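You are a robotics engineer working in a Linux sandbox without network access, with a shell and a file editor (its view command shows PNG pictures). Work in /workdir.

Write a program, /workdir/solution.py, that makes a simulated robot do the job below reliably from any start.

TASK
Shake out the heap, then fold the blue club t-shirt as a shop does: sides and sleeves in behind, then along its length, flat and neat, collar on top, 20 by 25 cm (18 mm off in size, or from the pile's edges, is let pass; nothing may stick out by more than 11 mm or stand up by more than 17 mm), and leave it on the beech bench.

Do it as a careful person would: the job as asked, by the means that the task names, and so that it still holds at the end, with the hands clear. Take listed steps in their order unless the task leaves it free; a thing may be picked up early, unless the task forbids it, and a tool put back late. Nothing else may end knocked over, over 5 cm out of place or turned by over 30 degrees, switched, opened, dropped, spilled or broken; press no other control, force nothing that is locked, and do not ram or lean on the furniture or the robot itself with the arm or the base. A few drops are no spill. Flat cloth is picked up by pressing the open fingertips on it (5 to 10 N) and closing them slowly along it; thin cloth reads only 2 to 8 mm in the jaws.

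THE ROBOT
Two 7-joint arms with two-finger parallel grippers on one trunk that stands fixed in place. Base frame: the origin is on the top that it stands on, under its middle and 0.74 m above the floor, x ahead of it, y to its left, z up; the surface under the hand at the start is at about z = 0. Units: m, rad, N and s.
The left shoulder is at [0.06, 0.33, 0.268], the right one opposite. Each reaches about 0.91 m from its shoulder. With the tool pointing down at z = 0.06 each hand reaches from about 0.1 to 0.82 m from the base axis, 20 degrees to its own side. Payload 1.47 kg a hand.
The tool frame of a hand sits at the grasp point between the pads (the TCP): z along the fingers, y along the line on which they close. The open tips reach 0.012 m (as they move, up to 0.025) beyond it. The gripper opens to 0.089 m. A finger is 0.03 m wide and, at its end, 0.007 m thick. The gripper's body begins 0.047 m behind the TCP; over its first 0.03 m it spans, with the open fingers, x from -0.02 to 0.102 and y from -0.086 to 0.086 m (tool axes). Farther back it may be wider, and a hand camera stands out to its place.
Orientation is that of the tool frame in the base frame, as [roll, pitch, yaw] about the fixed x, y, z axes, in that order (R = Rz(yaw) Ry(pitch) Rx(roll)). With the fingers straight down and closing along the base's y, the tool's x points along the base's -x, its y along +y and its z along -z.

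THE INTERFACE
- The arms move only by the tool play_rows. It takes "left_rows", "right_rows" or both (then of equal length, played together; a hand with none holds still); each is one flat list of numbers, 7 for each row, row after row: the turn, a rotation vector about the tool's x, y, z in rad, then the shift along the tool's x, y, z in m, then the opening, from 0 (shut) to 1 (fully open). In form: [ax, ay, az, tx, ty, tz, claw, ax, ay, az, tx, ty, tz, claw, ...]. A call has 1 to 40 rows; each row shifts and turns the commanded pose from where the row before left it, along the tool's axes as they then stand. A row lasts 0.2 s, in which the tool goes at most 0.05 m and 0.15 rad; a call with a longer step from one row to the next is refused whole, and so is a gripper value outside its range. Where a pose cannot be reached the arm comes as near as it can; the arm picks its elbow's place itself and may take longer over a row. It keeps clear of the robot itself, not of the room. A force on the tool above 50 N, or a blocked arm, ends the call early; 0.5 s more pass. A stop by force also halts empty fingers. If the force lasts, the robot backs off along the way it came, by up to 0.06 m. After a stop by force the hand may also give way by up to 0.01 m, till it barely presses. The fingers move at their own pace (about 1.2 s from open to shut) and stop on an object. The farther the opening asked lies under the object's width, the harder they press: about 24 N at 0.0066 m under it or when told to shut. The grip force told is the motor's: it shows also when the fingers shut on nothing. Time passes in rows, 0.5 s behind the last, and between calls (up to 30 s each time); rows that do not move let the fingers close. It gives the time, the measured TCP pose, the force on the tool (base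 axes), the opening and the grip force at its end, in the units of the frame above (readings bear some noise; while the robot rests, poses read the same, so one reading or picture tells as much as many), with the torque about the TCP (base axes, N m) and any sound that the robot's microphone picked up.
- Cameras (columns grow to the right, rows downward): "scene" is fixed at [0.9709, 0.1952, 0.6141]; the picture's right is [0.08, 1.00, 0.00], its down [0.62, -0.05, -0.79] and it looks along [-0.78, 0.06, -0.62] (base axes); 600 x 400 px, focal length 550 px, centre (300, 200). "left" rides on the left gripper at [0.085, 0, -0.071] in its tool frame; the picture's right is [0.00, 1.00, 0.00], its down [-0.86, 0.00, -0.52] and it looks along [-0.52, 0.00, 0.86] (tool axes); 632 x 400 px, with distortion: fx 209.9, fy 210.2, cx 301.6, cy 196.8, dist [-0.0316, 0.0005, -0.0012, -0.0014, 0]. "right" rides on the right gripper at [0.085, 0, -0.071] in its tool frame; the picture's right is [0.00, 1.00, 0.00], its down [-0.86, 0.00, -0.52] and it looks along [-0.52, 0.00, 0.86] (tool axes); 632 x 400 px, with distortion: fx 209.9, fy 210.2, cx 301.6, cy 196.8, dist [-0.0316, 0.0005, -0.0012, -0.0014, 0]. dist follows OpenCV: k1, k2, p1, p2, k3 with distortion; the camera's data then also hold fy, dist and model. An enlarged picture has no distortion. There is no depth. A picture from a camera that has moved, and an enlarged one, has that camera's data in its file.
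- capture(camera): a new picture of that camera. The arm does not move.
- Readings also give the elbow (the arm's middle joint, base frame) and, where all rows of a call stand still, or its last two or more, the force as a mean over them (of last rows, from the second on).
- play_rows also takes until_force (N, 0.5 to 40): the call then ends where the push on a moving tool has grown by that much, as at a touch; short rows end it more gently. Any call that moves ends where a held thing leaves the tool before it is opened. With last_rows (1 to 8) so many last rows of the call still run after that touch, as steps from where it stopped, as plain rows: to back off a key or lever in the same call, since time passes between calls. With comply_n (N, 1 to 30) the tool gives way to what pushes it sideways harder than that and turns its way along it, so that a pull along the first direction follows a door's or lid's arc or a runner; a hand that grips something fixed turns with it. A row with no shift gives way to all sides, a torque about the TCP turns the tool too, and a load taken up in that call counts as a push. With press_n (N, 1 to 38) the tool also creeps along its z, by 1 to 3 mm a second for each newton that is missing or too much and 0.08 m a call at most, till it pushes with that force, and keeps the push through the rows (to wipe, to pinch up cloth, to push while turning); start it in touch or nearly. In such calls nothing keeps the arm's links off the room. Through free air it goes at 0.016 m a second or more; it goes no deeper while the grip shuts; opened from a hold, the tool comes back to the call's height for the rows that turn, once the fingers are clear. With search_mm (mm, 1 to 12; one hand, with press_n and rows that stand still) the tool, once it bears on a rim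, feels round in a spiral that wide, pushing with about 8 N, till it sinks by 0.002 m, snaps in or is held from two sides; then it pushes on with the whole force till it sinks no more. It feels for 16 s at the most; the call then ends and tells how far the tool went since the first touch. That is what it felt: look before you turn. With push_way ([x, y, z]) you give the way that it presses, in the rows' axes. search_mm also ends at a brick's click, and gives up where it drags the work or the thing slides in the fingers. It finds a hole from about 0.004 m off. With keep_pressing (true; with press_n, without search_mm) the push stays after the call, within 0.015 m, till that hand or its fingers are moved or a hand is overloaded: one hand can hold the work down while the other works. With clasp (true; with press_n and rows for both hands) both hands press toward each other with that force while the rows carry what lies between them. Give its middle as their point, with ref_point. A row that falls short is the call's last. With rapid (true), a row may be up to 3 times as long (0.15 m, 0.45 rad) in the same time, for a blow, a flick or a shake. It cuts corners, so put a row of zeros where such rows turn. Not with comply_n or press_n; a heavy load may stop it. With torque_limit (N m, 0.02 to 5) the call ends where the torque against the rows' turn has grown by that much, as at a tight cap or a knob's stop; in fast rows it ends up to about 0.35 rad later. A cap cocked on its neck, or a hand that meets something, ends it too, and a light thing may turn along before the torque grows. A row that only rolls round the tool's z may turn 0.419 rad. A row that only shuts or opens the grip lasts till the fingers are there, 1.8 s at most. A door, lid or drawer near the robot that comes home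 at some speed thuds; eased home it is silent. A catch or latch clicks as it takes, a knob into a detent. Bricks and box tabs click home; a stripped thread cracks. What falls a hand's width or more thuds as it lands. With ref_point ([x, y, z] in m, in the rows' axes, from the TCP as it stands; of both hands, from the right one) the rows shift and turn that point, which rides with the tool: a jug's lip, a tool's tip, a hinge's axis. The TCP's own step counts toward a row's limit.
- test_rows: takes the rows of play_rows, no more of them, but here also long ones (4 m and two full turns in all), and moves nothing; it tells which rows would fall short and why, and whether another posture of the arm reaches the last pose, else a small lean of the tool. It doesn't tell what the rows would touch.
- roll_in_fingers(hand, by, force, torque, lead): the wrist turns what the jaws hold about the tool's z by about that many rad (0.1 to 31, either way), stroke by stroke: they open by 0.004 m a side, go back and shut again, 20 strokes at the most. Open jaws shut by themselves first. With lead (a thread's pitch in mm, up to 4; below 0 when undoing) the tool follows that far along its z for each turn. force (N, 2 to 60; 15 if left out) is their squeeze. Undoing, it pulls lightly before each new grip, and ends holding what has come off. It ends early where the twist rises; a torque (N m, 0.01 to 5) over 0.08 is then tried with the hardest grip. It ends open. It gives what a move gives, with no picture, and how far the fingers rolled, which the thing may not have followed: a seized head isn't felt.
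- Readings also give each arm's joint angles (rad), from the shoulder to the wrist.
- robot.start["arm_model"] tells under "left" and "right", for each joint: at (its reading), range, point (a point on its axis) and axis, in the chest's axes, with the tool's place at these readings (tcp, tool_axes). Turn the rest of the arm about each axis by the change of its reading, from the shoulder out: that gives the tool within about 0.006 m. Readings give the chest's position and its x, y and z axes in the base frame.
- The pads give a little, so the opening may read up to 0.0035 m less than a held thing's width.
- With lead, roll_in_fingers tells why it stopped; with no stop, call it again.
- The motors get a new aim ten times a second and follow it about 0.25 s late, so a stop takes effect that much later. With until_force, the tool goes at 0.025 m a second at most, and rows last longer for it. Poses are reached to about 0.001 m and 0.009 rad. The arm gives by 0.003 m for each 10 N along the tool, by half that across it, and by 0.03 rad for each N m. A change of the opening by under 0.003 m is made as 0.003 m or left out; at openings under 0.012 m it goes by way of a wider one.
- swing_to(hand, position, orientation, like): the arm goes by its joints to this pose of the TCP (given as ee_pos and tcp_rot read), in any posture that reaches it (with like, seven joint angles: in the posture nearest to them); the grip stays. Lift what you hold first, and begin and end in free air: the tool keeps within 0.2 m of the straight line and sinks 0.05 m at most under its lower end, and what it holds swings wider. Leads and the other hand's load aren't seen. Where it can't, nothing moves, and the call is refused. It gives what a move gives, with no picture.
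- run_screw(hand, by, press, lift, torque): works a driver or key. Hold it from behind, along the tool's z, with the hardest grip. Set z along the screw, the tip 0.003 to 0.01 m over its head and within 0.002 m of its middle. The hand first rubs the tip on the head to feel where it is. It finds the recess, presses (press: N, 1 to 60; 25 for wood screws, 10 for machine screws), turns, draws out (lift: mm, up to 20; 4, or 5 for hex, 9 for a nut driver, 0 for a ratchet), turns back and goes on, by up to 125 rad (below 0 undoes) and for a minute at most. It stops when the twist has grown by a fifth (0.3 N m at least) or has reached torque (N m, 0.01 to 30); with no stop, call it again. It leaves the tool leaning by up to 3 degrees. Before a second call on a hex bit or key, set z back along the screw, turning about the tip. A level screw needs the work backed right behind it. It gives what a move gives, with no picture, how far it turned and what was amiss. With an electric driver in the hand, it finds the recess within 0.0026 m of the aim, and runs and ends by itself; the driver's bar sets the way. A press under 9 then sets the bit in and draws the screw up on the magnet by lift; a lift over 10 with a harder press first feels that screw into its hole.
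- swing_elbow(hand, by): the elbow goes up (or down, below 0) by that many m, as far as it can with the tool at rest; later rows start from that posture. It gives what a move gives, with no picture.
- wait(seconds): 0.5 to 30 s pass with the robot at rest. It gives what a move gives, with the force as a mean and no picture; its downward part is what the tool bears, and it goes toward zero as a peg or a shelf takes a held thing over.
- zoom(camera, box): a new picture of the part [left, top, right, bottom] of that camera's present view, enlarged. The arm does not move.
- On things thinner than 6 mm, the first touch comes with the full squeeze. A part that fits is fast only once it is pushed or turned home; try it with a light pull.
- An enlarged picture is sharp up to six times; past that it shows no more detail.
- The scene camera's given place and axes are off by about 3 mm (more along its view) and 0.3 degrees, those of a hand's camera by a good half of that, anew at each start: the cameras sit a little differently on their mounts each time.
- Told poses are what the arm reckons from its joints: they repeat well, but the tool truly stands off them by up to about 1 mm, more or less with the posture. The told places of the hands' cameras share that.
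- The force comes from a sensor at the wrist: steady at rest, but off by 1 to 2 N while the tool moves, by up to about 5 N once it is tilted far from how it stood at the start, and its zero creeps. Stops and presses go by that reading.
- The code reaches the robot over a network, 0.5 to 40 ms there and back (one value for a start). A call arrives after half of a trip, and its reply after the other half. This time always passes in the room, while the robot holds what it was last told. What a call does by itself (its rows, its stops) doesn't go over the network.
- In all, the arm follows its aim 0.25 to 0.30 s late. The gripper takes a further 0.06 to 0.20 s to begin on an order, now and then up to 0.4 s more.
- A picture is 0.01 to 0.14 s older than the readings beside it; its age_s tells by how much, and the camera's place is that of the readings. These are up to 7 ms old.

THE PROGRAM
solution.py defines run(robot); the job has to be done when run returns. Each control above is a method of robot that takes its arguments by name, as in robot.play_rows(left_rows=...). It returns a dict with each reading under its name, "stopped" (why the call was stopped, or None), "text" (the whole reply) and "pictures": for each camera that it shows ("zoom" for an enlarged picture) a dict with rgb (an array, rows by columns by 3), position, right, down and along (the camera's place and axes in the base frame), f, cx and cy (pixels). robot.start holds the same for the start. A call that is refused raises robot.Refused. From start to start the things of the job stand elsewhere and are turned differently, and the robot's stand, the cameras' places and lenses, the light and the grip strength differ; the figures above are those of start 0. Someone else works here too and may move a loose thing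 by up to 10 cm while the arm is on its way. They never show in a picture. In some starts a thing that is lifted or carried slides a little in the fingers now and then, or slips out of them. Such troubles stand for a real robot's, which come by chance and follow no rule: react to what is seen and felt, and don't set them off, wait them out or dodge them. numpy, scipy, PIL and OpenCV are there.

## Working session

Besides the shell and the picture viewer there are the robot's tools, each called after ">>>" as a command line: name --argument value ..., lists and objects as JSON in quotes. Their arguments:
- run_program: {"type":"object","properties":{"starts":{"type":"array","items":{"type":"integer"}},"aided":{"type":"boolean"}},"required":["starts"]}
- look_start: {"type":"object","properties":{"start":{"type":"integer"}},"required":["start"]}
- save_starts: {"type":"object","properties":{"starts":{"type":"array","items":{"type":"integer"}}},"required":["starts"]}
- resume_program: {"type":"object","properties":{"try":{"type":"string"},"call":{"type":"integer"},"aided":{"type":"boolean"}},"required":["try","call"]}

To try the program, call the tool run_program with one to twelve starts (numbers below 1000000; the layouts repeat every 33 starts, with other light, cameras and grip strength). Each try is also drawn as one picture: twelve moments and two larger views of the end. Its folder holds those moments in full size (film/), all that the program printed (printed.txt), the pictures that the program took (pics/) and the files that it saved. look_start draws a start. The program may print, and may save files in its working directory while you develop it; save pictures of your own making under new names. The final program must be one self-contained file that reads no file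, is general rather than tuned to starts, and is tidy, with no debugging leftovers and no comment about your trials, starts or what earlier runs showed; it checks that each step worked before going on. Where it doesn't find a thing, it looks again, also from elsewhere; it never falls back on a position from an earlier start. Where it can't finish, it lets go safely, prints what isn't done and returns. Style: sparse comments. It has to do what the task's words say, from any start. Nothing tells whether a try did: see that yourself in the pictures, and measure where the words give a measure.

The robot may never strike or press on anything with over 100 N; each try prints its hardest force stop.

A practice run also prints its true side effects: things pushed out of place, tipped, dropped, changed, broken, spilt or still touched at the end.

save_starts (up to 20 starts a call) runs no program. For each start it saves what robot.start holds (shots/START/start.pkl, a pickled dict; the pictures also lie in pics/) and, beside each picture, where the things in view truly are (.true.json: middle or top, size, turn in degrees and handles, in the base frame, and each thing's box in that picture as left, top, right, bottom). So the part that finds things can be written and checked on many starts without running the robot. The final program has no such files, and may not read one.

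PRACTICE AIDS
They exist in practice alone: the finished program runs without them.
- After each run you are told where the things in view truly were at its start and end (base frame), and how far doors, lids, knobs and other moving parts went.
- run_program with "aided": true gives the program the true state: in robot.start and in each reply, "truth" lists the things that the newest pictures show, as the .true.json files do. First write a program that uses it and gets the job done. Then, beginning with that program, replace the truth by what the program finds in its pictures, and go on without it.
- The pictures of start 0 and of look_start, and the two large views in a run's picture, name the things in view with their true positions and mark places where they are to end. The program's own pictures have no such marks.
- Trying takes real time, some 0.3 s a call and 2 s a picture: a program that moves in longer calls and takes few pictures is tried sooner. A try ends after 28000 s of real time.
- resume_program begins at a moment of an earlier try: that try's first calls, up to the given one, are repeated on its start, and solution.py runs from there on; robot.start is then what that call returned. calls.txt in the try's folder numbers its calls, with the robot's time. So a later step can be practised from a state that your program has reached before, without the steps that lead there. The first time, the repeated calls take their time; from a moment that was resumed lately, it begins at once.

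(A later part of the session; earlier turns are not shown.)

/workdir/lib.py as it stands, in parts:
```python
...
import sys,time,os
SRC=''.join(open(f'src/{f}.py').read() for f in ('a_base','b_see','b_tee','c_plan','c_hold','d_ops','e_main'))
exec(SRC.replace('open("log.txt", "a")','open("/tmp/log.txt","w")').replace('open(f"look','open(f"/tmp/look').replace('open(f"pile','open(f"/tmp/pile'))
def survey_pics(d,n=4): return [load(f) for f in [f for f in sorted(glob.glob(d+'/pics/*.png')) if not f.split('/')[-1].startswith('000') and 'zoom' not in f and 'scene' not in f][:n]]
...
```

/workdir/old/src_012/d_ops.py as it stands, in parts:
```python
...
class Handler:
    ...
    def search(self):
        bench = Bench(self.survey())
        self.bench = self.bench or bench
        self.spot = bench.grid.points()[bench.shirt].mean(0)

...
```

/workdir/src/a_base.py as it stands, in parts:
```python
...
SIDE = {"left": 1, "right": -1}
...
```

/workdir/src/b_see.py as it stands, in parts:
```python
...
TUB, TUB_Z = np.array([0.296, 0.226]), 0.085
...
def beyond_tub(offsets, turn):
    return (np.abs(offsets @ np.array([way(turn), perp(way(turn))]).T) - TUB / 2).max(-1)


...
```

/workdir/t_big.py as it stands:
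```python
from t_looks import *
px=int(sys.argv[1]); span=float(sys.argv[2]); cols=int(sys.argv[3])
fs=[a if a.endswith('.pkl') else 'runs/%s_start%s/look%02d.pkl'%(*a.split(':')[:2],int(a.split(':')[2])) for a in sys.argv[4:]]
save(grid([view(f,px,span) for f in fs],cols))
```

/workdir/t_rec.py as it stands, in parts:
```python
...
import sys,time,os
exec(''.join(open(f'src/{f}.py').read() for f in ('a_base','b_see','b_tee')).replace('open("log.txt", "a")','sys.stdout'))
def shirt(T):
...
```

View /workdir/pics/m.png

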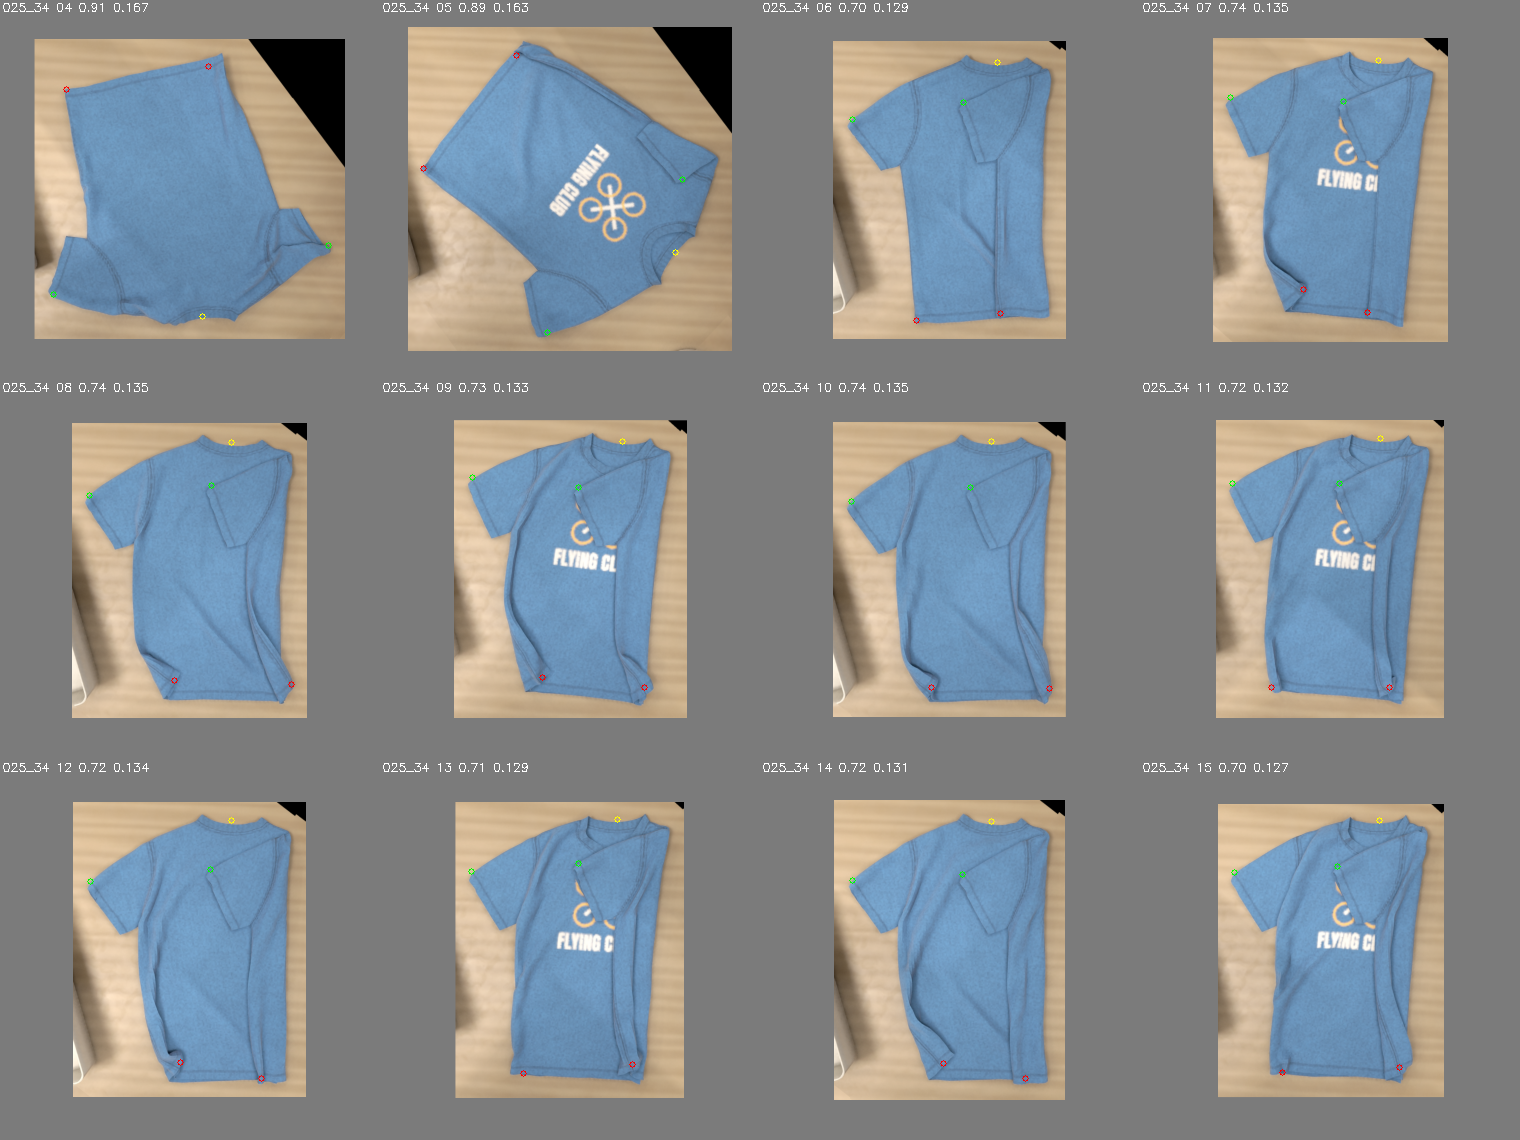

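```bash
cd /workdir && awk -F'[][]' '$2>=1203 && $2<=2350' runs/025_start34/log.txt | cut -c1-420; ls runs/025_start34/pics | head -150 | tr '\n' ' '
```

```text
[1203]    play 242.9 6 {} l [0.615, -0.022, 0.159] 0.044 [-0.4, -0.2, -0.2] [0.5, 0.7, 0.1, 1.2, -0.1, 1.3, -0.7] 0.26 r [0.465, -0.367, 0.16] 0.044 [0.1, -0.3, 0.0] [1.0, -0.3, -1.0, 2.3, -0.3, 1.0, -0.9] 0.06 
[1203] DID side 242.9
[1208]    swing 245.8 r [0.409, -0.42, 0.33, -0.251, -0.0, -0.0, 0.5] [-0.2, -0.4, -0.0, 2.1, -0.0, 1.5, 0.0] 
[1211]    swing 247.5 l [0.349, -0.057, 0.51, -0.925, 0.154, -0.203, 0.5] [0.9, -0.0, 0.1, 1.2, 0.0, 1.7, 0.0] 
[1214]    play 249.1 1 {} r [0.409, -0.419, 0.33] 0.089 [-0.1, -0.6, 0.0] [-0.2, -0.4, -0.0, 2.1, -0.0, 1.5, 0.0] -0.0 l [0.349, -0.057, 0.51] 0.089 [0.0, 0.0, -0.1] [0.9, -0.0, 0.1, 1.2, 0.0, 1.7, 0.0] 0.09 
[1220] LOOK 5 249.1 left area 0.163 [{}, {'top_z': 0.031, 'own_corners': [[0.66, -0.01, 0.031], [0.452, 0.162, 0.01], [0.15, -0.067, 0.009], [0.433, -0.316, 0.009]], 'lies_open': 0.89, 'neck': [0.297, -0.303, 0.002]}, {'top_z': 0.09, 'own_corners': [[0.316, -0.569, 0.001], [0.233, -0.475, 0.01], [0.296, -0.512, 0.09], [0.411, -0.677, 0.001]], 'lies_open': 0.19}]
[1223]   tub check 0.27798682 0.20847352 [-0.022, -0.038]
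[1226]   tee 1.944 True 4.615
[1226]   flat side [0.912, 0.938, 0.596]
[1226]   fold line 0.596 [0.977, 0.962]
[1226]   flat side [0.659, 0.764, 0.592]
[1226]   fold line 0.592 [0.822, 0.952]
[1226]   first ('left', 1) 0.0 0.005
[1229]   try first 0.026 [0.415, 0.105] [0.105, -0.995] [0.995, 0.105]
[1242]    swing 258.7 l [0.295, -0.297, 0.16, -2.231, 0.013, -0.039, 1.0] [1.2, 0.7, 0.0, 1.1, -0.0, 1.2, -1.0] 
[1242]    swing refused right [0.427, 0.056, 0.16, 0.91, 0.0, 0.0, 0.5] it found no way there; nothing moved
[1243]    swing refused right [0.427, 0.056, 0.16, 0.91, 0.0, 0.0, 0.5] it found no way there; nothing moved
[1249]    swing 261.9 l [0.409, 0.419, 0.33, 0.248, 0.003, 0.0, 1.0] [-0.2, -0.4, -0.0, 2.1, -0.0, 1.5, 0.0] 
[1254]    swing 265.1 l [0.294, -0.298, 0.161, -2.231, 0.016, -0.039, 1.0] [1.2, 0.7, 0.0, 1.1, -0.0, 1.2, -1.0] 
[1254]    swing refused right [0.427, 0.056, 0.16, 0.91, 0.0, 0.0, 0.5] it found no way there; nothing moved
[1254]    swing refused right [0.427, 0.056, 0.16, 0.91, 0.0, 0.0, 0.5] it found no way there; nothing moved
[1261]    swing 269.5 l [0.294, -0.298, 0.161, 0.913, 0.017, -0.037, 1.0] [1.2, 0.7, -0.1, 1.1, 0.0, 1.2, 2.1] 
[1261]    swing refused right [0.427, 0.056, 0.16, 0.91, 0.0, 0.0, 0.5] it found no way there; nothing moved
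[1261]    swing refused right [0.427, 0.056, 0.16, 0.91, 0.0, 0.0, 0.5] it found no way there; nothing moved
[1267]    swing 273.5 l [0.409, 0.419, 0.33, 0.252, -0.001, 0.004, 1.0] [-0.2, -0.4, -0.0, 2.1, -0.0, 1.5, 0.0] 
[1271]    swing 276.6 l [0.295, -0.298, 0.16, 0.911, 0.014, -0.037, 1.0] [1.2, 0.7, 0.0, 1.1, -0.0, 1.2, 2.1] 
[1271]    swing refused right [0.427, 0.056, 0.16, 0.91, 0.0, 0.0, 0.5] it found no way there; nothing moved
[1272]    swing refused right [0.427, 0.056, 0.16, 0.91, 0.0, 0.0, 0.5] it found no way there; nothing moved
[1272]   try first 0.036 [0.445, 0.09] [-0.0, -1.0] [1.0, -0.0]
[1272]    swing refused right [0.427, 0.056, 0.16, 0.91, 0.0, 0.0, 0.5] it found no way there; nothing moved
[1272]    swing refused right [0.427, 0.056, 0.16, 0.91, 0.0, 0.0, 0.5] it found no way there; nothing moved
[1279]    swing 279.8 l [0.409, 0.419, 0.33, 0.246, 0.002, -0.0, 1.0] [-0.2, -0.4, -0.0, 2.1, -0.0, 1.5, -0.0] 
[1284]    swing 283.0 l [0.294, -0.298, 0.16, 0.908, 0.011, -0.038, 1.0] [1.2, 0.7, 0.0, 1.1, -0.0, 1.2, 2.1] 
[1284]    swing refused right [0.427, 0.056, 0.16, 0.91, 0.0, 0.0, 0.5] it found no way there; nothing moved
[1284]    swing refused right [0.427, 0.056, 0.16, 0.91, 0.0, 0.0, 0.5] it found no way there; nothing moved
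[1284]   try first 0.046 [0.385, 0.09] [0.208, -0.978] [0.978, 0.208]
[1295] SITES {('left', 1): 0.057, ('left', -1): 0.051, ('right', -1): 0.062, ('right', 1): 0.045}
[1295]   first ('right', 1) 0.0 0.002
[1298]   try first 0.045 [0.445, -0.165] [0.0, 1.0] [-1.0, 0.0]
[1329]    swing 301.9 l [0.607, 0.032, 0.16, -2.192, -0.001, -0.003, 1.0] [0.5, 0.6, 0.0, 1.4, -0.0, 1.2, -1.7] 
[1333]    swing 303.6 r [0.392, -0.351, 0.16, 0.949, -0.029, 0.006, 1.0] [0.3, -0.4, -0.3, 2.6, -0.1, 1.0, -0.9] 
[1335]    play 305.2 1 {} l [0.607, 0.032, 0.16] 0.044 [-0.3, -0.2, -0.1] [0.5, 0.6, 0.0, 1.4, -0.0, 1.2, -1.7] 0.24 r [0.392, -0.351, 0.16] 0.044 [0.1, -0.4, 0.0] [0.3, -0.4, -0.3, 2.6, -0.1, 1.0, -0.9] -0.01 
[1350]    play 306.8 4 {} l [0.642, -0.002, 0.007] 0.044 [-0.6, -0.1, -0.6] [0.5, 0.9, 0.0, 1.2, -0.0, 1.0, -1.7] 0.29 r [0.392, -0.353, 0.008] 0.044 [0.2, -0.1, 0.1] [0.3, 0.1, -0.2, 2.6, -0.3, 0.6, -0.7] 0.13 
[1476]    play 313.1 5 {'press_n': 7} l [0.644, -0.004, 0.003] 0.005 [-0.6, -1.3, 7.0] [0.5, 0.9, 0.0, 1.2, -0.0, 1.0, -1.7] 0.29 r [0.393, -0.354, 0.005] 0.004 [0.0, 0.9, 7.2] [0.2, 0.1, -0.2, 2.6, -0.3, 0.6, -0.7] 0.13 
[1568]    play 319.2 27 {} l [0.23, 0.03, 0.428] 0.005 [0.1, -0.2, -0.5] [0.5, -0.4, 0.4, 1.7, 0.1, 1.8, 0.9] -0.01 r [0.661, 0.033, 0.426] 0.004 [-0.8, -1.0, -0.5] [0.6, 0.4, -0.1, 1.1, 0.0, 1.1, -2.6] 0.2 
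[1598]    play 321.2 6 {'rapid': True} l [0.23, 0.031, 0.431] 0.005 [0.0, -0.5, -0.5] [0.5, -0.4, 0.4, 1.7, 0.2, 1.8, 0.9] -0.01 r [0.66, 0.03, 0.43] 0.004 [-0.6, -0.5, -0.2] [0.6, 0.4, -0.0, 1.1, 0.0, 1.1, -2.6] 0.2 
[1695]    play 327.8 27 {} l [0.23, -0.163, 0.01] 0.004 [-0.4, 1.0, 1.8] [0.8, 0.5, 0.5, 2.0, -0.4, 0.7, 1.5] 0.17 r [0.66, -0.165, 0.011] 0.003 [-0.3, 0.1, 0.8] [0.3, 0.7, -0.1, 1.5, 0.0, 0.9, -2.9] 0.29 
[1727]    play 330.7 10 {} l [0.266, -0.158, 0.16] 0.044 [-0.1, -0.2, -0.1] [0.7, 0.3, 0.5, 1.9, -0.2, 1.0, 1.3] 0.14 r [0.611, -0.195, 0.16] 0.044 [-0.2, -0.4, 0.2] [0.3, 0.4, -0.1, 1.7, 0.0, 1.1, -2.9] 0.21 
[1727] DID first 330.7
[1734]    swing 334.7 r [0.409, -0.419, 0.331, -0.248, -0.0, -0.0, 0.5] [-0.2, -0.4, -0.0, 2.1, -0.0, 1.5, 0.0] 
[1737]    swing 337.0 l [0.421, 0.049, 0.51, -0.659, 0.198, -0.154, 0.5] [0.5, -0.1, 0.2, 1.3, 0.0, 1.7, -0.0] 
[1739]    play 338.6 1 {} r [0.409, -0.419, 0.33] 0.089 [-0.1, -0.7, -0.1] [-0.2, -0.4, -0.0, 2.1, -0.0, 1.5, 0.0] -0.0 l [0.421, 0.049, 0.51] 0.089 [-0.1, -0.4, 0.0] [0.5, -0.1, 0.2, 1.3, 0.0, 1.7, -0.0] 0.07 
[1748] LOOK 6 338.6 left area 0.129 [{}, {'top_z': 0.024, 'own_corners': [[0.215, -0.094, 0.017], [0.203, 0.06, 0.002], [0.573, 0.178, 0.011], [0.604, -0.027, 0.014]], 'lies_open': 0.7, 'neck': [0.678, -0.089, 0.002]}, {'top_z': 0.09, 'own_corners': [[0.316, -0.569, 0.001], [0.233, -0.475, 0.01], [0.296, -0.512, 0.09], [0.411, -0.677, 0.001]], 'lies_open': 0.19}]
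[1750]   tub check 0.4013191 0.4013191 [0.002, -0.002]
[1753]   expected 1.079 0.0 False
[1753] STRIP [0.258, 0.465] [0.095, 0.004, 0.025, 0.022] 1.077 [[-0.125, 0.123], [-0.126, 0.119], [-0.13, 0.128], [-0.213, 0.138], [-0.185, 0.154]]
[1753]   flat side [0.944, 0.97, 0.754]
[1753] FIRST 0.754 0.01 [-0.06, -0.098] 0.011 [0.273, 0.372]
[1753]     planned (('right', 1), False) 4.018 0.008
[1754]     planned (('right', 1), True) 4.018 0.018
[1754]   option (('right', 1), False) 4.018 0.008 [0.216, -0.01] [0.1, 0.016] [0.648, 0.021] [0.1, 0.451]
[1754]   try side 0.008 [0.4, -0.18] [0.105, 0.995] [-0.995, 0.105]
[1760]    swing 343.8 l [0.216, -0.01, 0.16, 0.068, 0.004, 0.006, 1.0] [1.1, -0.3, 0.1, 2.4, 0.0, 1.0, 1.2] 
[1766]    swing 347.4 r [0.613, 0.056, 0.16, 3.214, 0.038, 0.028, 1.0] [0.4, 0.8, 0.3, 1.1, -0.2, 1.3, -2.5] 
[1769]    play 348.7 1 {} l [0.217, -0.01, 0.16] 0.045 [-0.3, -0.3, -0.1] [1.1, -0.3, 0.1, 2.4, 0.0, 1.0, 1.2] 0.05 r [0.613, 0.056, 0.16] 0.045 [-0.1, -0.6, -0.2] [0.4, 0.8, 0.3, 1.1, -0.2, 1.3, -2.5] 0.27 
[1785]    play 350.9 4 {} l [0.216, -0.01, 0.008] 0.045 [-0.3, -0.3, -0.1] [1.1, 0.1, 0.1, 2.6, -0.0, 0.4, 1.2] 0.1 r [0.648, 0.021, 0.009] 0.045 [-0.3, -0.7, -0.1] [0.4, 1.0, 0.3, 1.1, -0.3, 1.1, -2.5] 0.31 
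[1842]    play 354.3 5 {'press_n': 7} l [0.218, -0.012, 0.002] 0.004 [-0.2, -0.5, 5.8] [1.1, 0.1, 0.1, 2.6, -0.0, 0.4, 1.2] 0.1 r [0.65, 0.022, 0.003] 0.004 [-0.5, -0.7, 7.2] [0.4, 1.0, 0.3, 1.1, -0.3, 1.0, -2.5] 0.31 
[1889]    play 357.0 7 {'rapid': True} l [0.214, 0.031, 0.415] 0.004 [0.0, -0.4, -0.5] [1.0, -0.4, 0.0, 1.8, 0.0, 1.7, 1.0] 0.03 r [0.628, -0.014, 0.412] 0.004 [-0.4, -1.0, -0.5] [0.2, 0.4, 0.4, 1.1, -0.2, 1.3, -2.5] 0.2 
[1903]    play 358.8 9 {'until_force': 2.5} l [0.195, 0.033, 0.416] 0.004 [2.2, -0.4, -0.5] [1.0, -0.4, 0.1, 1.8, 0.0, 1.8, 1.0] 0.02 r [0.646, -0.015, 0.412] 0.004 [-2.5, -0.3, -0.2] [0.2, 0.4, 0.4, 1.0, -0.2, 1.4, -2.5] 0.22 stopped in row 6 (left hand): the force on the tool changed by as much as was asked; the commanded pose now lies on the row's line, as far along as the tool got
[1903]   taut 0.435 0.433 0.454
[1935]    play 361.5 10 {'rapid': True} l [0.202, 0.031, 0.419] 0.004 [0.1, -0.6, -0.5] [1.0, -0.4, 0.1, 1.8, 0.0, 1.8, 1.0] 0.03 r [0.637, -0.016, 0.419] 0.004 [-0.6, -0.6, -0.6] [0.2, 0.4, 0.4, 1.1, -0.2, 1.3, -2.4] 0.2 
[2005]    play 366.7 22 {} l [0.183, -0.156, 0.014] 0.004 [-0.4, 0.0, 0.1] [1.2, 0.4, 0.2, 2.1, -0.1, 0.6, 1.3] 0.12 r [0.619, -0.203, 0.014] 0.004 [-0.1, -0.6, 0.1] [-0.0, 0.6, 0.3, 1.8, -0.2, 0.8, -2.7] 0.27 
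[2021]    play 369.0 6 {} l [0.218, -0.121, 0.16] 0.045 [-0.5, -0.2, -0.1] [1.1, 0.1, 0.2, 2.1, -0.0, 1.0, 1.1] 0.09 r [0.583, -0.167, 0.16] 0.044 [0.0, -0.8, -0.1] [-0.1, 0.3, 0.4, 1.8, -0.1, 1.1, -2.6] 0.2 
[2021] DID side 369.0
[2025]    swing 372.8 r [0.409, -0.419, 0.331, -0.248, -0.0, -0.0, 0.5] [-0.2, -0.4, -0.0, 2.1, -0.0, 1.5, 0.0] 
[2028]    swing 374.9 l [0.398, 0.029, 0.51, -0.726, 0.187, -0.171, 0.5] [0.8, -0.1, -0.1, 1.4, -0.0, 1.7, 0.0] 
[2030]    play 376.3 1 {} r [0.409, -0.419, 0.33] 0.089 [0.1, -0.4, 0.0] [-0.2, -0.4, -0.0, 2.1, -0.0, 1.5, -0.0] -0.0 l [0.398, 0.029, 0.51] 0.089 [-0.4, -0.4, 0.2] [0.8, -0.1, -0.1, 1.4, -0.0, 1.7, 0.0] 0.07 
[2037] LOOK 7 376.3 left area 0.135 [{}, {'top_z': 0.032, 'own_corners': [[0.23, 0.01, 0.018], [0.188, -0.107, 0.012], [0.576, -0.062, 0.016], [0.584, 0.146, 0.003]], 'lies_open': 0.74, 'neck': [0.652, -0.128, 0.002]}, {'top_z': 0.09, 'own_corners': [[0.316, -0.569, 0.001], [0.233, -0.475, 0.01], [0.296, -0.512, 0.09], [0.411, -0.677, 0.001]], 'lies_open': 0.19}]
[2040]   tub check 0.33508754 0.33508754 [0.002, -0.002]
[2042]   tee 1.429 True 2.248
[2042]   flat side [0.52, 0.0, 0.546]
[2042]   fold line 0.0 [0.299, 0.41]
[2042]   flat side [0.714, 0.621, 0.848]
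[2042]   fold line 0.621 [0.906, 0.987]
[2042]   first ('right', 1) 0.0 0.002
[2045]   try first 0.045 [0.445, -0.165] [0.0, 1.0] [-1.0, 0.0]
[2052]    swing 384.4 l [0.195, 0.033, 0.16, -0.085, -0.021, 0.044, 1.0] [0.5, -0.5, 0.6, 2.5, 0.3, 1.1, 0.8] 
[2058]    swing 387.9 r [0.596, 0.031, 0.16, 3.054, 0.0, 0.002, 1.0] [0.5, 0.7, 0.1, 1.2, -0.0, 1.2, -2.4] 
[2060]    play 389.4 1 {} l [0.195, 0.033, 0.16] 0.044 [-0.6, -0.6, 0.1] [0.5, -0.5, 0.6, 2.5, 0.3, 1.1, 0.8] -0.04 r [0.596, 0.03, 0.16] 0.045 [-0.1, -0.9, 0.1] [0.5, 0.7, 0.1, 1.2, -0.0, 1.2, -2.4] 0.25 
[2068]    play 391.0 4 {} l [0.194, 0.033, 0.008] 0.044 [-0.3, -0.4, 0.2] [0.5, 0.0, 0.6, 2.7, 0.3, 0.6, 0.7] 0.1 r [0.632, -0.005, 0.008] 0.045 [0.3, -0.3, -0.1] [0.5, 0.9, 0.0, 1.3, -0.0, 0.9, -2.5] 0.29 
[2152]    play 397.3 5 {'press_n': 7} l [0.194, 0.031, 0.004] 0.003 [0.8, -1.8, 5.9] [0.5, 0.1, 0.6, 2.7, 0.3, 0.6, 0.8] 0.1 r [0.634, -0.005, 0.002] 0.005 [-0.8, -1.4, 7.8] [0.5, 0.9, 0.1, 1.3, -0.1, 0.9, -2.5] 0.29 
[2186]    play 400.4 12 {} l [0.227, 0.029, 0.428] 0.003 [0.2, -0.3, -0.5] [0.4, -0.4, 0.4, 1.7, 0.2, 1.8, 0.9] -0.02 r [0.665, 0.03, 0.426] 0.005 [-0.8, -0.5, 0.0] [0.5, 0.4, 0.1, 1.1, -0.0, 1.1, -2.6] 0.2 
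[2202]    play 402.2 6 {'rapid': True} l [0.224, 0.031, 0.43] 0.003 [0.1, -0.4, -0.5] [0.4, -0.4, 0.4, 1.7, 0.2, 1.8, 0.9] -0.02 r [0.666, 0.03, 0.433] 0.005 [-0.8, -0.7, 0.7] [0.5, 0.4, 0.1, 1.1, -0.1, 1.1, -2.6] 0.2 
[2286]    play 409.0 27 {} l [0.226, -0.164, 0.01] 0.003 [-0.3, -0.1, 0.1] [0.7, 0.5, 0.5, 2.0, -0.4, 0.7, 1.5] 0.18 r [0.665, -0.166, 0.007] 0.005 [-0.1, -0.5, 1.4] [0.2, 0.8, 0.1, 1.5, -0.1, 0.9, -2.8] 0.29 
[2328]    play 411.8 10 {} l [0.261, -0.159, 0.161] 0.045 [-0.4, -0.8, 0.1] [0.6, 0.3, 0.6, 1.9, -0.2, 1.0, 1.3] 0.14 r [0.615, -0.196, 0.16] 0.044 [0.0, -0.7, 0.5] [0.2, 0.4, 0.1, 1.7, -0.0, 1.1, -2.9] 0.21 
[2328] DID first 411.8
[2335]    swing 416.6 r [0.409, -0.419, 0.33, -0.248, -0.002, -0.001, 0.5] [-0.3, -0.4, 0.0, 2.1, 0.0, 1.5, -0.0] 
[2338]    swing 419.0 l [0.422, 0.049, 0.511, -0.662, 0.199, -0.16, 0.5] [0.5, -0.1, 0.2, 1.3, 0.0, 1.7, -0.0] 
[2340]    play 420.3 1 {} r [0.409, -0.419, 0.33] 0.089 [0.1, -0.5, 0.0] [-0.3, -0.4, 0.0, 2.1, 0.0, 1.5, -0.0] -0.0 l [0.422, 0.048, 0.51] 0.089 [-0.1, -0.7, -0.2] [0.5, -0.1, 0.2, 1.3, 0.0, 1.7, -0.0] 0.07 
[2346] LOOK 8 420.3 left area 0.135 [{}, {'top_z': 0.034, 'own_corners': [[0.255, -0.186, 0.015], [0.263, 0.028, 0.01], [0.604, 0.186, 0.011], [0.622, -0.039, 0.01]], 'lies_open': 0.74, 'neck': [0.701, -0.077, 0.002]}, {'top_z': 0.09, 'own_corners': [[0.316, -0.569, 0.001], [0.233, -0.475, 0.01], [0.296, -0.512, 0.09], [0.411, -0.677, 0.001]], 'lies_open': 0.19}]
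[2348]   tub check 0.39684707 0.39684707 [0.002, -0.002]
[2350]   expected 1.089 0.0 False
[2350] STRIP [0.281, 0.468] [0.087, 0.006, 0.015, 0.019] 1.028 [[-0.108, 0.155], [-0.139, 0.131], [-0.141, 0.134], [-0.223, 0.142], [-0.182, 0.153]]
[2350]   flat side [0.687, 0.613, 0.854]
[2350] FIRST 0.613 0.022 [-0.095, -0.104] 0.004 [0.265, 0.371]
000_left.json 000_left.png 000_right.json 000_right.png 000_scene.json 000_scene.png 004_left.json 004_left.png 005_right.json 005_right.png 008_left.json 008_left.png 009_right.json 009_right.png 013_left.json 013_left.png 014_right.json 014_right.png 018_left.json 018_left.png 019_zoom.json 019_zoom.png 020_right.json 020_right.png 038_left.json 038_left.png 039_zoom.json 039_zoom.png 040_zoom.json 040_zoom.png 041_zoom.json 041_zoom.png 042_zoom.json 042_zoom.png 043_right.json 043_right.png 056_scene.json 056_scene.png 064_right.json 064_right.png 065_zoom.json 065_zoom.png 066_zoom.json 066_zoom.png 067_zoom.json 067_zoom.png 068_zoom.json 068_zoom.png 069_zoom.json 069_zoom.png 070_zoom.json 070_zoom.png 071_left.json 071_left.png 133_scene.json 133_scene.png 140_left.json 140_left.png 141_zoom.json 141_zoom.png 142_zoom.json 142_zoom.png 143_zoom.json 143_zoom.png 144_zoom.json 144_zoom.png 145_zoom.json 145_zoom.png 146_zoom.json 146_zoom.png 147_right.json 147_right.png 159_scene.json 159_scene.png 166_left.json 166_left.png 167_zoom.json 167_zoom.png 168_zoom.json 168_zoom.png 169_zoom.json 169_zoom.png 170_zoom.json 170_zoom.png 171_zoom.json 171_zoom.png 172_zoom.json 172_zoom.png 173_right.json 173_right.png 206_scene.json 206_scene.png 208_scene.json 208_scene.png 209_left.json 209_left.png 210_right.json 210_right.png 215_left.json 215_left.png 216_zoom.json 216_zoom.png 217_zoom.json 217_zoom.png 218_zoom.json 218_zoom.png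 219_zoom.json 219_zoom.png 220_zoom.json 220_zoom.png 221_zoom.json 221_zoom.png 222_right.json 222_right.png 223_scene.json 223_scene.png 224_zoom.json 224_zoom.png 235_scene.json 235_scene.png 241_left.json 241_left.png 242_zoom.json 242_zoom.png 243_zoom.json 243_zoom.png 244_zoom.json 244_zoom.png 245_zoom.json 245_zoom.png 246_zoom.json 246_zoom.png 247_zoom.json 247_zoom.png 248_right.json 248_right.png 258_scene.json 258_scene.png 260_scene.json 260_scene.png 261_left.json 261_left.png 262_right.json 262_right.png 267_left.json 267_left.png 268_zoom.json 268_zoom.png 269_zoom.json 269_zoom.png 
```

```bash
cd /workdir && for s in 33 34 35 37 43 44 46 52 54; do echo "=== $s $(grep TUB runs/025_start$s/log.txt | head -3 | cut -d' ' -f3- | tr '\n' '|')"; grep -E "LOOK|flat side|fold line|  first |try first|DID first|FIRST" runs/025_start$s/log.txt | cut -c1-110 | awk '/LOOK/{buf=$2" "$3; if(p){printf "%s", pend; pend="";}; next} /DID first/{print buf; p=1; next} /FIRST/{print "   ==> "$0; p=0; next} {buf=buf"\n"$0}'; done
```

```text
=== 33 0.5417628 [0.376, -0.16] 154.0|0.3772388 [0.3, -0.24] 154.0|0.3687688 [0.3, -0.24] 154.0|
LOOK 5
[1177]   flat side [0.646, 0.784, 0.529]
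[1177]   fold line 0.529 [0.831, 0.939]
[1177]   flat side [0.781, 0.985, 0.438]
[1177]   fold line 0.438 [0.926, 0.941]
[1177]   first ('right', -1) 0.0 0.0
[1180]   try first 0.101 [0.625, 0.135] [-0.995, 0.105] [0.105, 0.995]
   ==> [1535] FIRST 0.874 0.015 [-0.116, -0.099] 0.006 [0.264, 0.37]
LOOK 7
[1867]   flat side [0.965, 0.965, 0.73]
[1867]   fold line 0.73 [0.991, 0.983]
[1867]   flat side [0.582, 0.0, 0.567]
[1867]   fold line 0.0 [0.428, 0.455]
[1867]   first ('right', -1) 0.0 0.0
[1870]   try first 0.101 [0.625, 0.135] [-0.995, 0.105] [0.105, 0.995]
   ==> [2157] FIRST 0.942 0.002 [-0.103, -0.09] 0.011 [0.263, 0.366]
=== 34 0.43616754 [0.364, 0.316] 16.0|
LOOK 5
[1226]   flat side [0.912, 0.938, 0.596]
[1226]   fold line 0.596 [0.977, 0.962]
[1226]   flat side [0.659, 0.764, 0.592]
[1226]   fold line 0.592 [0.822, 0.952]
[1226]   first ('left', 1) 0.0 0.005
[1229]   try first 0.026 [0.415, 0.105] [0.105, -0.995] [0.995, 0.105]
[1272]   try first 0.036 [0.445, 0.09] [-0.0, -1.0] [1.0, -0.0]
[1284]   try first 0.046 [0.385, 0.09] [0.208, -0.978] [0.978, 0.208]
[1295]   first ('right', 1) 0.0 0.002
[1298]   try first 0.045 [0.445, -0.165] [0.0, 1.0] [-1.0, 0.0]
   ==> [1753] FIRST 0.754 0.01 [-0.06, -0.098] 0.011 [0.273, 0.372]
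LOOK 7
[2042]   flat side [0.52, 0.0, 0.546]
[2042]   fold line 0.0 [0.299, 0.41]
[2042]   flat side [0.714, 0.621, 0.848]
[2042]   fold line 0.621 [0.906, 0.987]
[2042]   first ('right', 1) 0.0 0.002
[2045]   try first 0.045 [0.445, -0.165] [0.0, 1.0] [-1.0, 0.0]
   ==> [2350] FIRST 0.613 0.022 [-0.095, -0.104] 0.004 [0.265, 0.371]
LOOK 9
[2792]   flat side [0.564, 0.0, 0.514]
[2792]   fold line 0.0 [0.415, 0.351]
[2792]   flat side [0.669, 0.483, 0.858]
[2792]   fold line 0.483 [0.881, 0.983]
[2792]   first ('right', 1) 0.0 0.002
[2794]   try first 0.045 [0.445, -0.165] [0.0, 1.0] [-1.0, 0.0]
   ==> [3092] FIRST 0.701 0.012 [-0.084, -0.109] 0.008 [0.263, 0.368]
LOOK 11
[3333]   flat side [0.534, 0.0, 0.543]
[3333]   fold line 0.0 [0.216, 0.309]
[3333]   flat side [0.828, 0.823, 0.823]
[3333]   fold line 0.823 [0.966, 0.962]
[3333]   first ('right', 1) 0.0 0.002
[3336]   try first 0.045 [0.445, -0.165] [0.0, 1.0] [-1.0, 0.0]
   ==> [3667] FIRST 0.627 0.004 [-0.074, -0.111] 0.012 [0.265, 0.371]
LOOK 13
[4003]   flat side [0.454, 0.0, 0.579]
[4003]   fold line 0.0 [0.023, 0.403]
[4003]   flat side [0.938, 0.936, 0.809]
[4003]   fold line 0.809 [0.981, 0.973]
[4003]   first ('right', 1) 0.0 0.001
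[4006]   try first 0.045 [0.445, -0.165] [0.0, 1.0] [-1.0, 0.0]
   ==> [4318] FIRST 0.529 0.004 [-0.076, -0.102] 0.012 [0.264, 0.37]
=== 35 0.4786467 [0.224, -0.512] 64.0|0.38696405 [0.152, -0.648] 64.0|0.36597714 [0.152, -0.648] 64.0|
LOOK 15
[4008]   flat side [0.95, 0.976, 0.544]
[4008]   fold line 0.544 [0.948, 0.988]
[4008]   flat side [0.826, 0.974, 0.507]
[4008]   fold line 0.507 [0.976, 0.95]
[4008]   first ('left', -1) 0.0 0.001
[4011]   try first 0.159 [0.445, -0.135] [-0.914, -0.407] [-0.407, 0.914]
   ==> [4313] FIRST 0.601 0.008 [-0.051, -0.082] 0.012 [0.269, 0.372]
=== 37 0.48763064 [0.368, 0.284] 156.0|
LOOK 7
[1786]   flat side [0.88, 0.859, 0.554]
[1786]   fold line 0.554 [0.948, 0.959]
[1786]   flat side [0.704, 0.031, 0.312]
[1786]   fold line 0.031 [0.92, 0.233]
[1786]   first ('left', 1) 0.0 0.0
[1789]   try first 0.027 [0.415, 0.105] [0.105, -0.995] [0.995, 0.105]
   ==> [2160] FIRST 0.475 0.007 [-0.11, -0.087] 0.004 [0.26, 0.371]
=== 43 0.4758054 [0.328, -0.436] 42.0|0.24710307 [0.18, -0.688] 42.0|0.2530704 [0.18, -0.688] 42.0|
LOOK 6
[1449]   flat side [0.809, 0.941, 0.522]
[1449]   fold line 0.522 [0.947, 0.916]
[1449]   flat side [0.794, 0.938, 0.683]
[1449]   fold line 0.683 [0.969, 0.965]
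[1449]   first ('left', -1) 0.0 0.009
[1452]   try first 0.194 [0.445, -0.12] [-0.914, -0.407] [-0.407, 0.914]
   ==> [1731] FIRST 0.878 0.005 [-0.103, -0.098] 0.009 [0.266, 0.369]
LOOK 16
[3687]   flat side [0.69, 0.0, 0.456]
[3687]   fold line 0.0 [0.825, 0.08]
[3687]   flat side [0.833, 0.934, 0.775]
[3687]   fold line 0.775 [0.978, 0.92]
[3687]   first ('left', -1) 0.0 0.01
[3689]   try first 0.194 [0.445, -0.12] [-0.914, -0.407] [-0.407, 0.914]
   ==> [3965] FIRST 0.414 0.009 [-0.167, -0.047] 0.057 [0.298, 0.325]
LOOK 18
[4273]   flat side [0.295, 0.0, 0.44]
[4273]   fold line 0.0 [0.0, 0.008]
[4273]   flat side [0.964, 0.953, 0.786]
[4273]   fold line 0.786 [0.997, 0.98]
[4273]   first ('left', -1) 0.0 0.002
[4275]   try first 0.194 [0.445, -0.12] [-0.914, -0.407] [-0.407, 0.914]
   ==> [4572] FIRST 0.563 0.004 [-0.109, -0.082] 0.036 [0.28, 0.335]
=== 44 0.56055135 [0.46, 0.192] 6.0|0.26214102 [0.612, 0.376] 6.0|0.25480372 [0.612, 0.376] 6.0|
LOOK 6
[1416]   flat side [0.939, 0.974, 0.885]
[1416]   fold line 0.885 [0.989, 0.97]
[1416]   flat side [0.976, 0.273, 0.435]
[1416]   fold line 0.273 [0.99, 0.636]
[1416]   first ('right', -1) 0.0 0.0
[1418]   try first 0.046 [0.55, -0.12] [-0.914, 0.407] [0.407, 0.914]
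   ==> [1738] FIRST 0.905 0.005 [-0.09, -0.1] 0.009 [0.268, 0.367]
=== 46 0.3721215 [0.3, -0.212] 8.0|0.29015768 [0.284, -0.272] 8.0|0.27525973 [0.284, -0.272] 8.0|
LOOK 14
[4255]   flat side [0.551, 0.0, 0.482]
[4255]   fold line 0.0 [0.244, 0.17]
[4255]   flat side [0.831, 0.978, 0.779]
[4255]   fold line 0.779 [0.975, 0.934]
[4255]   first ('right', 1) 0.0 0.0
[4258]   try first 0.029 [0.385, -0.09] [0.208, 0.978] [-0.978, 0.208]
   ==> [4590] FIRST 0.857 0.005 [-0.096, -0.104] 0.009 [0.27, 0.37]
=== 52 0.36812618 [0.36, -0.464] 64.0|0.2952343 [0.18, -0.672] 64.0|0.30062374 [0.18, -0.672] 64.0|
LOOK 4
[973]   flat side [0.845, 0.855, 0.427]
[973]   fold line 0.427 [0.95, 0.777]
[973]   flat side [0.712, 0.863, 0.481]
[973]   fold line 0.481 [0.925, 0.828]
[973]   first ('left', -1) 0.0 0.026
[976]   try first 0.183 [0.445, -0.135] [-0.914, -0.407] [-0.407, 0.914]
   ==> [1261] FIRST 0.832 0.012 [-0.098, -0.093] 0.008 [0.265, 0.371]
LOOK 6
[1673]   flat side [0.541, 0.0, 0.569]
[1673]   fold line 0.0 [0.126, 0.267]
[1673]   flat side [0.963, 0.977, 0.882]
[1673]   fold line 0.882 [0.973, 0.993]
[1673]   first ('left', -1) 0.0 0.005
[1676]   try first 0.183 [0.445, -0.135] [-0.914, -0.407] [-0.407, 0.914]
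   ==> [2005] FIRST 0.912 0.004 [-0.102, -0.108] 0.004 [0.262, 0.37]
LOOK 9
[2514]   flat side [0.586, 0.0, 0.454]
[2514]   fold line 0.0 [0.36, 0.057]
[2514]   flat side [0.89, 0.96, 0.739]
[2514]   fold line 0.739 [0.97, 0.939]
[2514]   first ('left', -1) 0.0 0.017
[2517]   try first 0.233 [0.445, -0.135] [-0.914, -0.407] [-0.407, 0.914]
   ==> [2912] FIRST 0.756 0.005 [-0.109, -0.092] 0.014 [0.27, 0.361]
=== 54 0.4794385 [0.384, -0.176] 28.0|0.34940058 [0.272, -0.236] 28.0|0.34514374 [0.272, -0.236] 28.0|
LOOK 7
[1749]   flat side [0.877, 0.977, 0.89]
[1749]   fold line 0.877 [0.97, 0.959]
[1749]   flat side [0.914, 0.381, 0.402]
[1749]   fold line 0.381 [0.925, 0.923]
[1749]   first ('right', -1) 0.847 0.01
[1752]   try first 0.143 [0.625, 0.18] [-1.0, 0.0] [0.0, 1.0]
   ==> [2008] FIRST 0.92 0.004 [-0.089, -0.101] 0.009 [0.267, 0.363]
LOOK 10
[2511]   flat side [0.548, 0.0, 0.417]
[2511]   fold line 0.0 [0.363, 0.049]
[2511]   flat side [0.914, 0.978, 0.847]
[2511]   fold line 0.847 [0.992, 0.988]
[2511]   first ('right', 1) 0.0 0.002
[2513]   try first 0.115 [0.295, 0.195] [0.978, -0.208] [0.208, 0.978]
   ==> [2880] FIRST 0.927 0.007 [-0.106, -0.12] 0.009 [0.265, 0.371]
LOOK 12
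[3145]   flat side [0.61, 0.0, 0.566]
[3145]   fold line 0.0 [0.406, 0.34]
[3145]   flat side [0.976, 0.973, 0.916]
[3145]   fold line 0.916 [0.993, 0.982]
[3145]   first ('right', 1) 0.0 0.0
[3148]   try first 0.115 [0.295, 0.195] [0.978, -0.208] [0.208, 0.978]
   ==> [3426] FIRST 0.87 0.004 [-0.103, -0.107] 0.009 [0.268, 0.365]
LOOK 15
[3804]   flat side [0.59, 0.0, 0.435]
[3804]   fold line 0.0 [0.345, 0.037]
[3805]   flat side [0.879, 0.947, 0.708]
[3805]   fold line 0.708 [0.981, 0.947]
[3805]   first ('right', 1) 0.0 0.0
[3808]   try first 0.13 [0.28, 0.21] [0.995, -0.105] [0.105, 0.995]
   ==> [4106] FIRST 0.71 0.008 [-0.11, -0.093] 0.02 [0.256, 0.353]
```

```bash
cd /workdir && python t_big.py 380 0.7 4 025:43:{6,7,16,17,18,19} 025:35:{15,16} 025:33:{5,6} 025:37:{7,8}
```

```text
(no output)
```

View /workdir/pics/m.png

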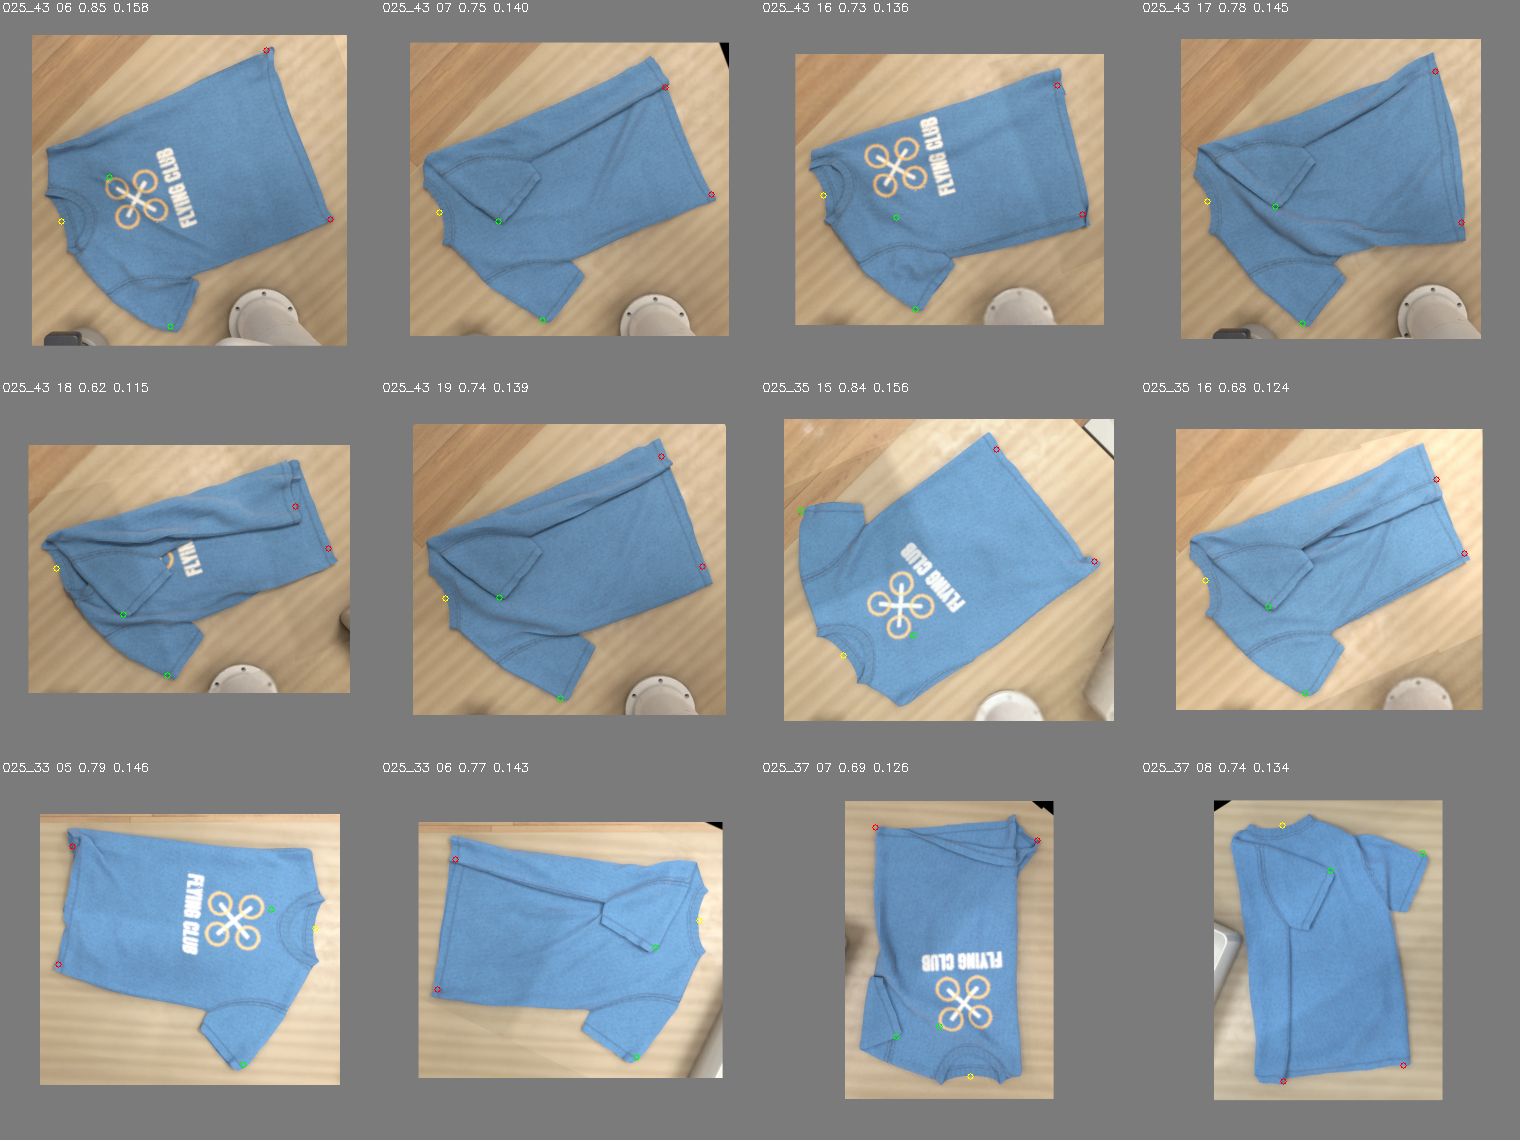

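```bash
cd /workdir && cat > t_sweep.py <<'EOF'
import re,glob,sys,ast
import numpy as np
exec(''.join(open(f'src/{f}.py').read() for f in ('a_base','b_see')).replace('open("log.txt", "a")','sys.stdout'))
for d in sorted(glob.glob('runs/025_*')):
    tub=None; site=None
    for l in open(d+'/log.txt'):
        if ' TUB ' in l:
            m=re.search(r'TUB \S+ (\[.*\]) (\S+)',l); tub=np.array(ast.literal_eval(m[1])),np.radians(float(m[2]))
        if '  first (' in l: site=ast.literal_eval(re.search(r"\(.*\)",l)[0])
        if 'try first' in l: mid,tr,ac=[np.array(ast.literal_eval(x)) for x in re.findall(r'\[[-\d.]+, [-\d.]+\]',l)]
        if 'FIRST' in l:
            s=-SIDE[site[0]]
            drop=.361; path=[(drop+.08,drop+.03),(drop+.024-.12,drop-.12)]
            best=9
            for v,b in ((.234,.271),(.1,.271),(-.05,.271),(-.06,.31),(-.137,.361)):
                for t in np.linspace(0,1,30):
                    be,z=np.array(path[0])*(1-t)+t*np.array(path[1])
                    if z-b<.085: best=min(best,beyond_tub(mid+s*v*ac+be*tr-tub[0],tub[1]))
            print(d[-2:],site,'clear %.3f'%best,l.strip()[6:])
EOF
python t_sweep.py
```

```text
33 ('right', -1) clear 0.089  FIRST 0.874 0.015 [-0.116, -0.099] 0.006 [0.264, 0.37]
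33 ('right', -1) clear 0.089  FIRST 0.942 0.002 [-0.103, -0.09] 0.011 [0.263, 0.366]
34 ('right', 1) clear -0.039  FIRST 0.754 0.01 [-0.06, -0.098] 0.011 [0.273, 0.372]
34 ('right', 1) clear -0.039  FIRST 0.613 0.022 [-0.095, -0.104] 0.004 [0.265, 0.371]
34 ('right', 1) clear -0.039  FIRST 0.701 0.012 [-0.084, -0.109] 0.008 [0.263, 0.368]
34 ('right', 1) clear -0.039  FIRST 0.627 0.004 [-0.074, -0.111] 0.012 [0.265, 0.371]
34 ('right', 1) clear -0.039  FIRST 0.529 0.004 [-0.076, -0.102] 0.012 [0.264, 0.37]
35 ('left', -1) clear -0.014  FIRST 0.601 0.008 [-0.051, -0.082] 0.012 [0.269, 0.372]
37 ('left', 1) clear 0.219  FIRST 0.475 0.007 [-0.11, -0.087] 0.004 [0.26, 0.371]
43 ('left', -1) clear 0.019  FIRST 0.878 0.005 [-0.103, -0.098] 0.009 [0.266, 0.369]
43 ('left', -1) clear 0.019  FIRST 0.414 0.009 [-0.167, -0.047] 0.057 [0.298, 0.325]
43 ('left', -1) clear 0.019  FIRST 0.563 0.004 [-0.109, -0.082] 0.036 [0.28, 0.335]
44 ('right', -1) clear 0.078  FIRST 0.905 0.005 [-0.09, -0.1] 0.009 [0.268, 0.367]
46 ('right', 1) clear 0.255  FIRST 0.857 0.005 [-0.096, -0.104] 0.009 [0.27, 0.37]
52 ('left', -1) clear -0.005  FIRST 0.832 0.012 [-0.098, -0.093] 0.008 [0.265, 0.371]
52 ('left', -1) clear -0.005  FIRST 0.912 0.004 [-0.102, -0.108] 0.004 [0.262, 0.37]
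52 ('left', -1) clear -0.005  FIRST 0.756 0.005 [-0.109, -0.092] 0.014 [0.27, 0.361]
54 ('right', -1) clear 0.092  FIRST 0.92 0.004 [-0.089, -0.101] 0.009 [0.267, 0.363]
54 ('right', 1) clear 0.190  FIRST 0.927 0.007 [-0.106, -0.12] 0.009 [0.265, 0.371]
54 ('right', 1) clear 0.190  FIRST 0.87 0.004 [-0.103, -0.107] 0.009 [0.268, 0.365]
54 ('right', 1) clear 0.211  FIRST 0.71 0.008 [-0.11, -0.093] 0.02 [0.256, 0.353]
```

```bash
cd /workdir && cat t_seq.py; python t_seq.py 190 8 1 runs/025_start35 runs/025_start46 runs/025_start40 runs/025_start65
```

```text
from t_looks import *
import re
def ops(d):
    out={}; cur=None
    for l in open(d+'/log.txt'):
        m=re.search(r'LOOK (\d+)',l)
        if m: cur=int(m.group(1)); out[cur]=''
        m=re.search(r'DID (\w+)',l)
        if m: out[cur]+=m.group(1)
        if 'TROUBLE' in l and cur: out[cur]+='!'
        m=re.search(r'  tee ([-\d.]+) (\w+)',l)
        if m: out[cur]+='%.2f%s '%(float(m.group(1)),m.group(2)[0])
    return out
def cached(f,px):
    c=f[:-4]+'_%d.png'%px
    if os.path.exists(c): return cv2.imread(c)[...,::-1].copy()
    im=view(f,px); cv2.imwrite(c,im[...,::-1]); return im
if __name__=='__main__':
    px=int(sys.argv[1]); cols=int(sys.argv[2]); first=int(sys.argv[3]); ims=[]
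    for d in sys.argv[4:]:
        o=ops(d); row=[]
        for f in sorted(glob.glob(d+'/look??.pkl'))[first:]:
            im=cached(f,px); cv2.putText(im,o.get(int(f[-6:-4]),''),(2,px-5),0,.45,(255,255,0),1); row.append(im)
        ims+=row+[row[0]*0]*(-len(row)%cols)
    save(grid(ims,cols))
```

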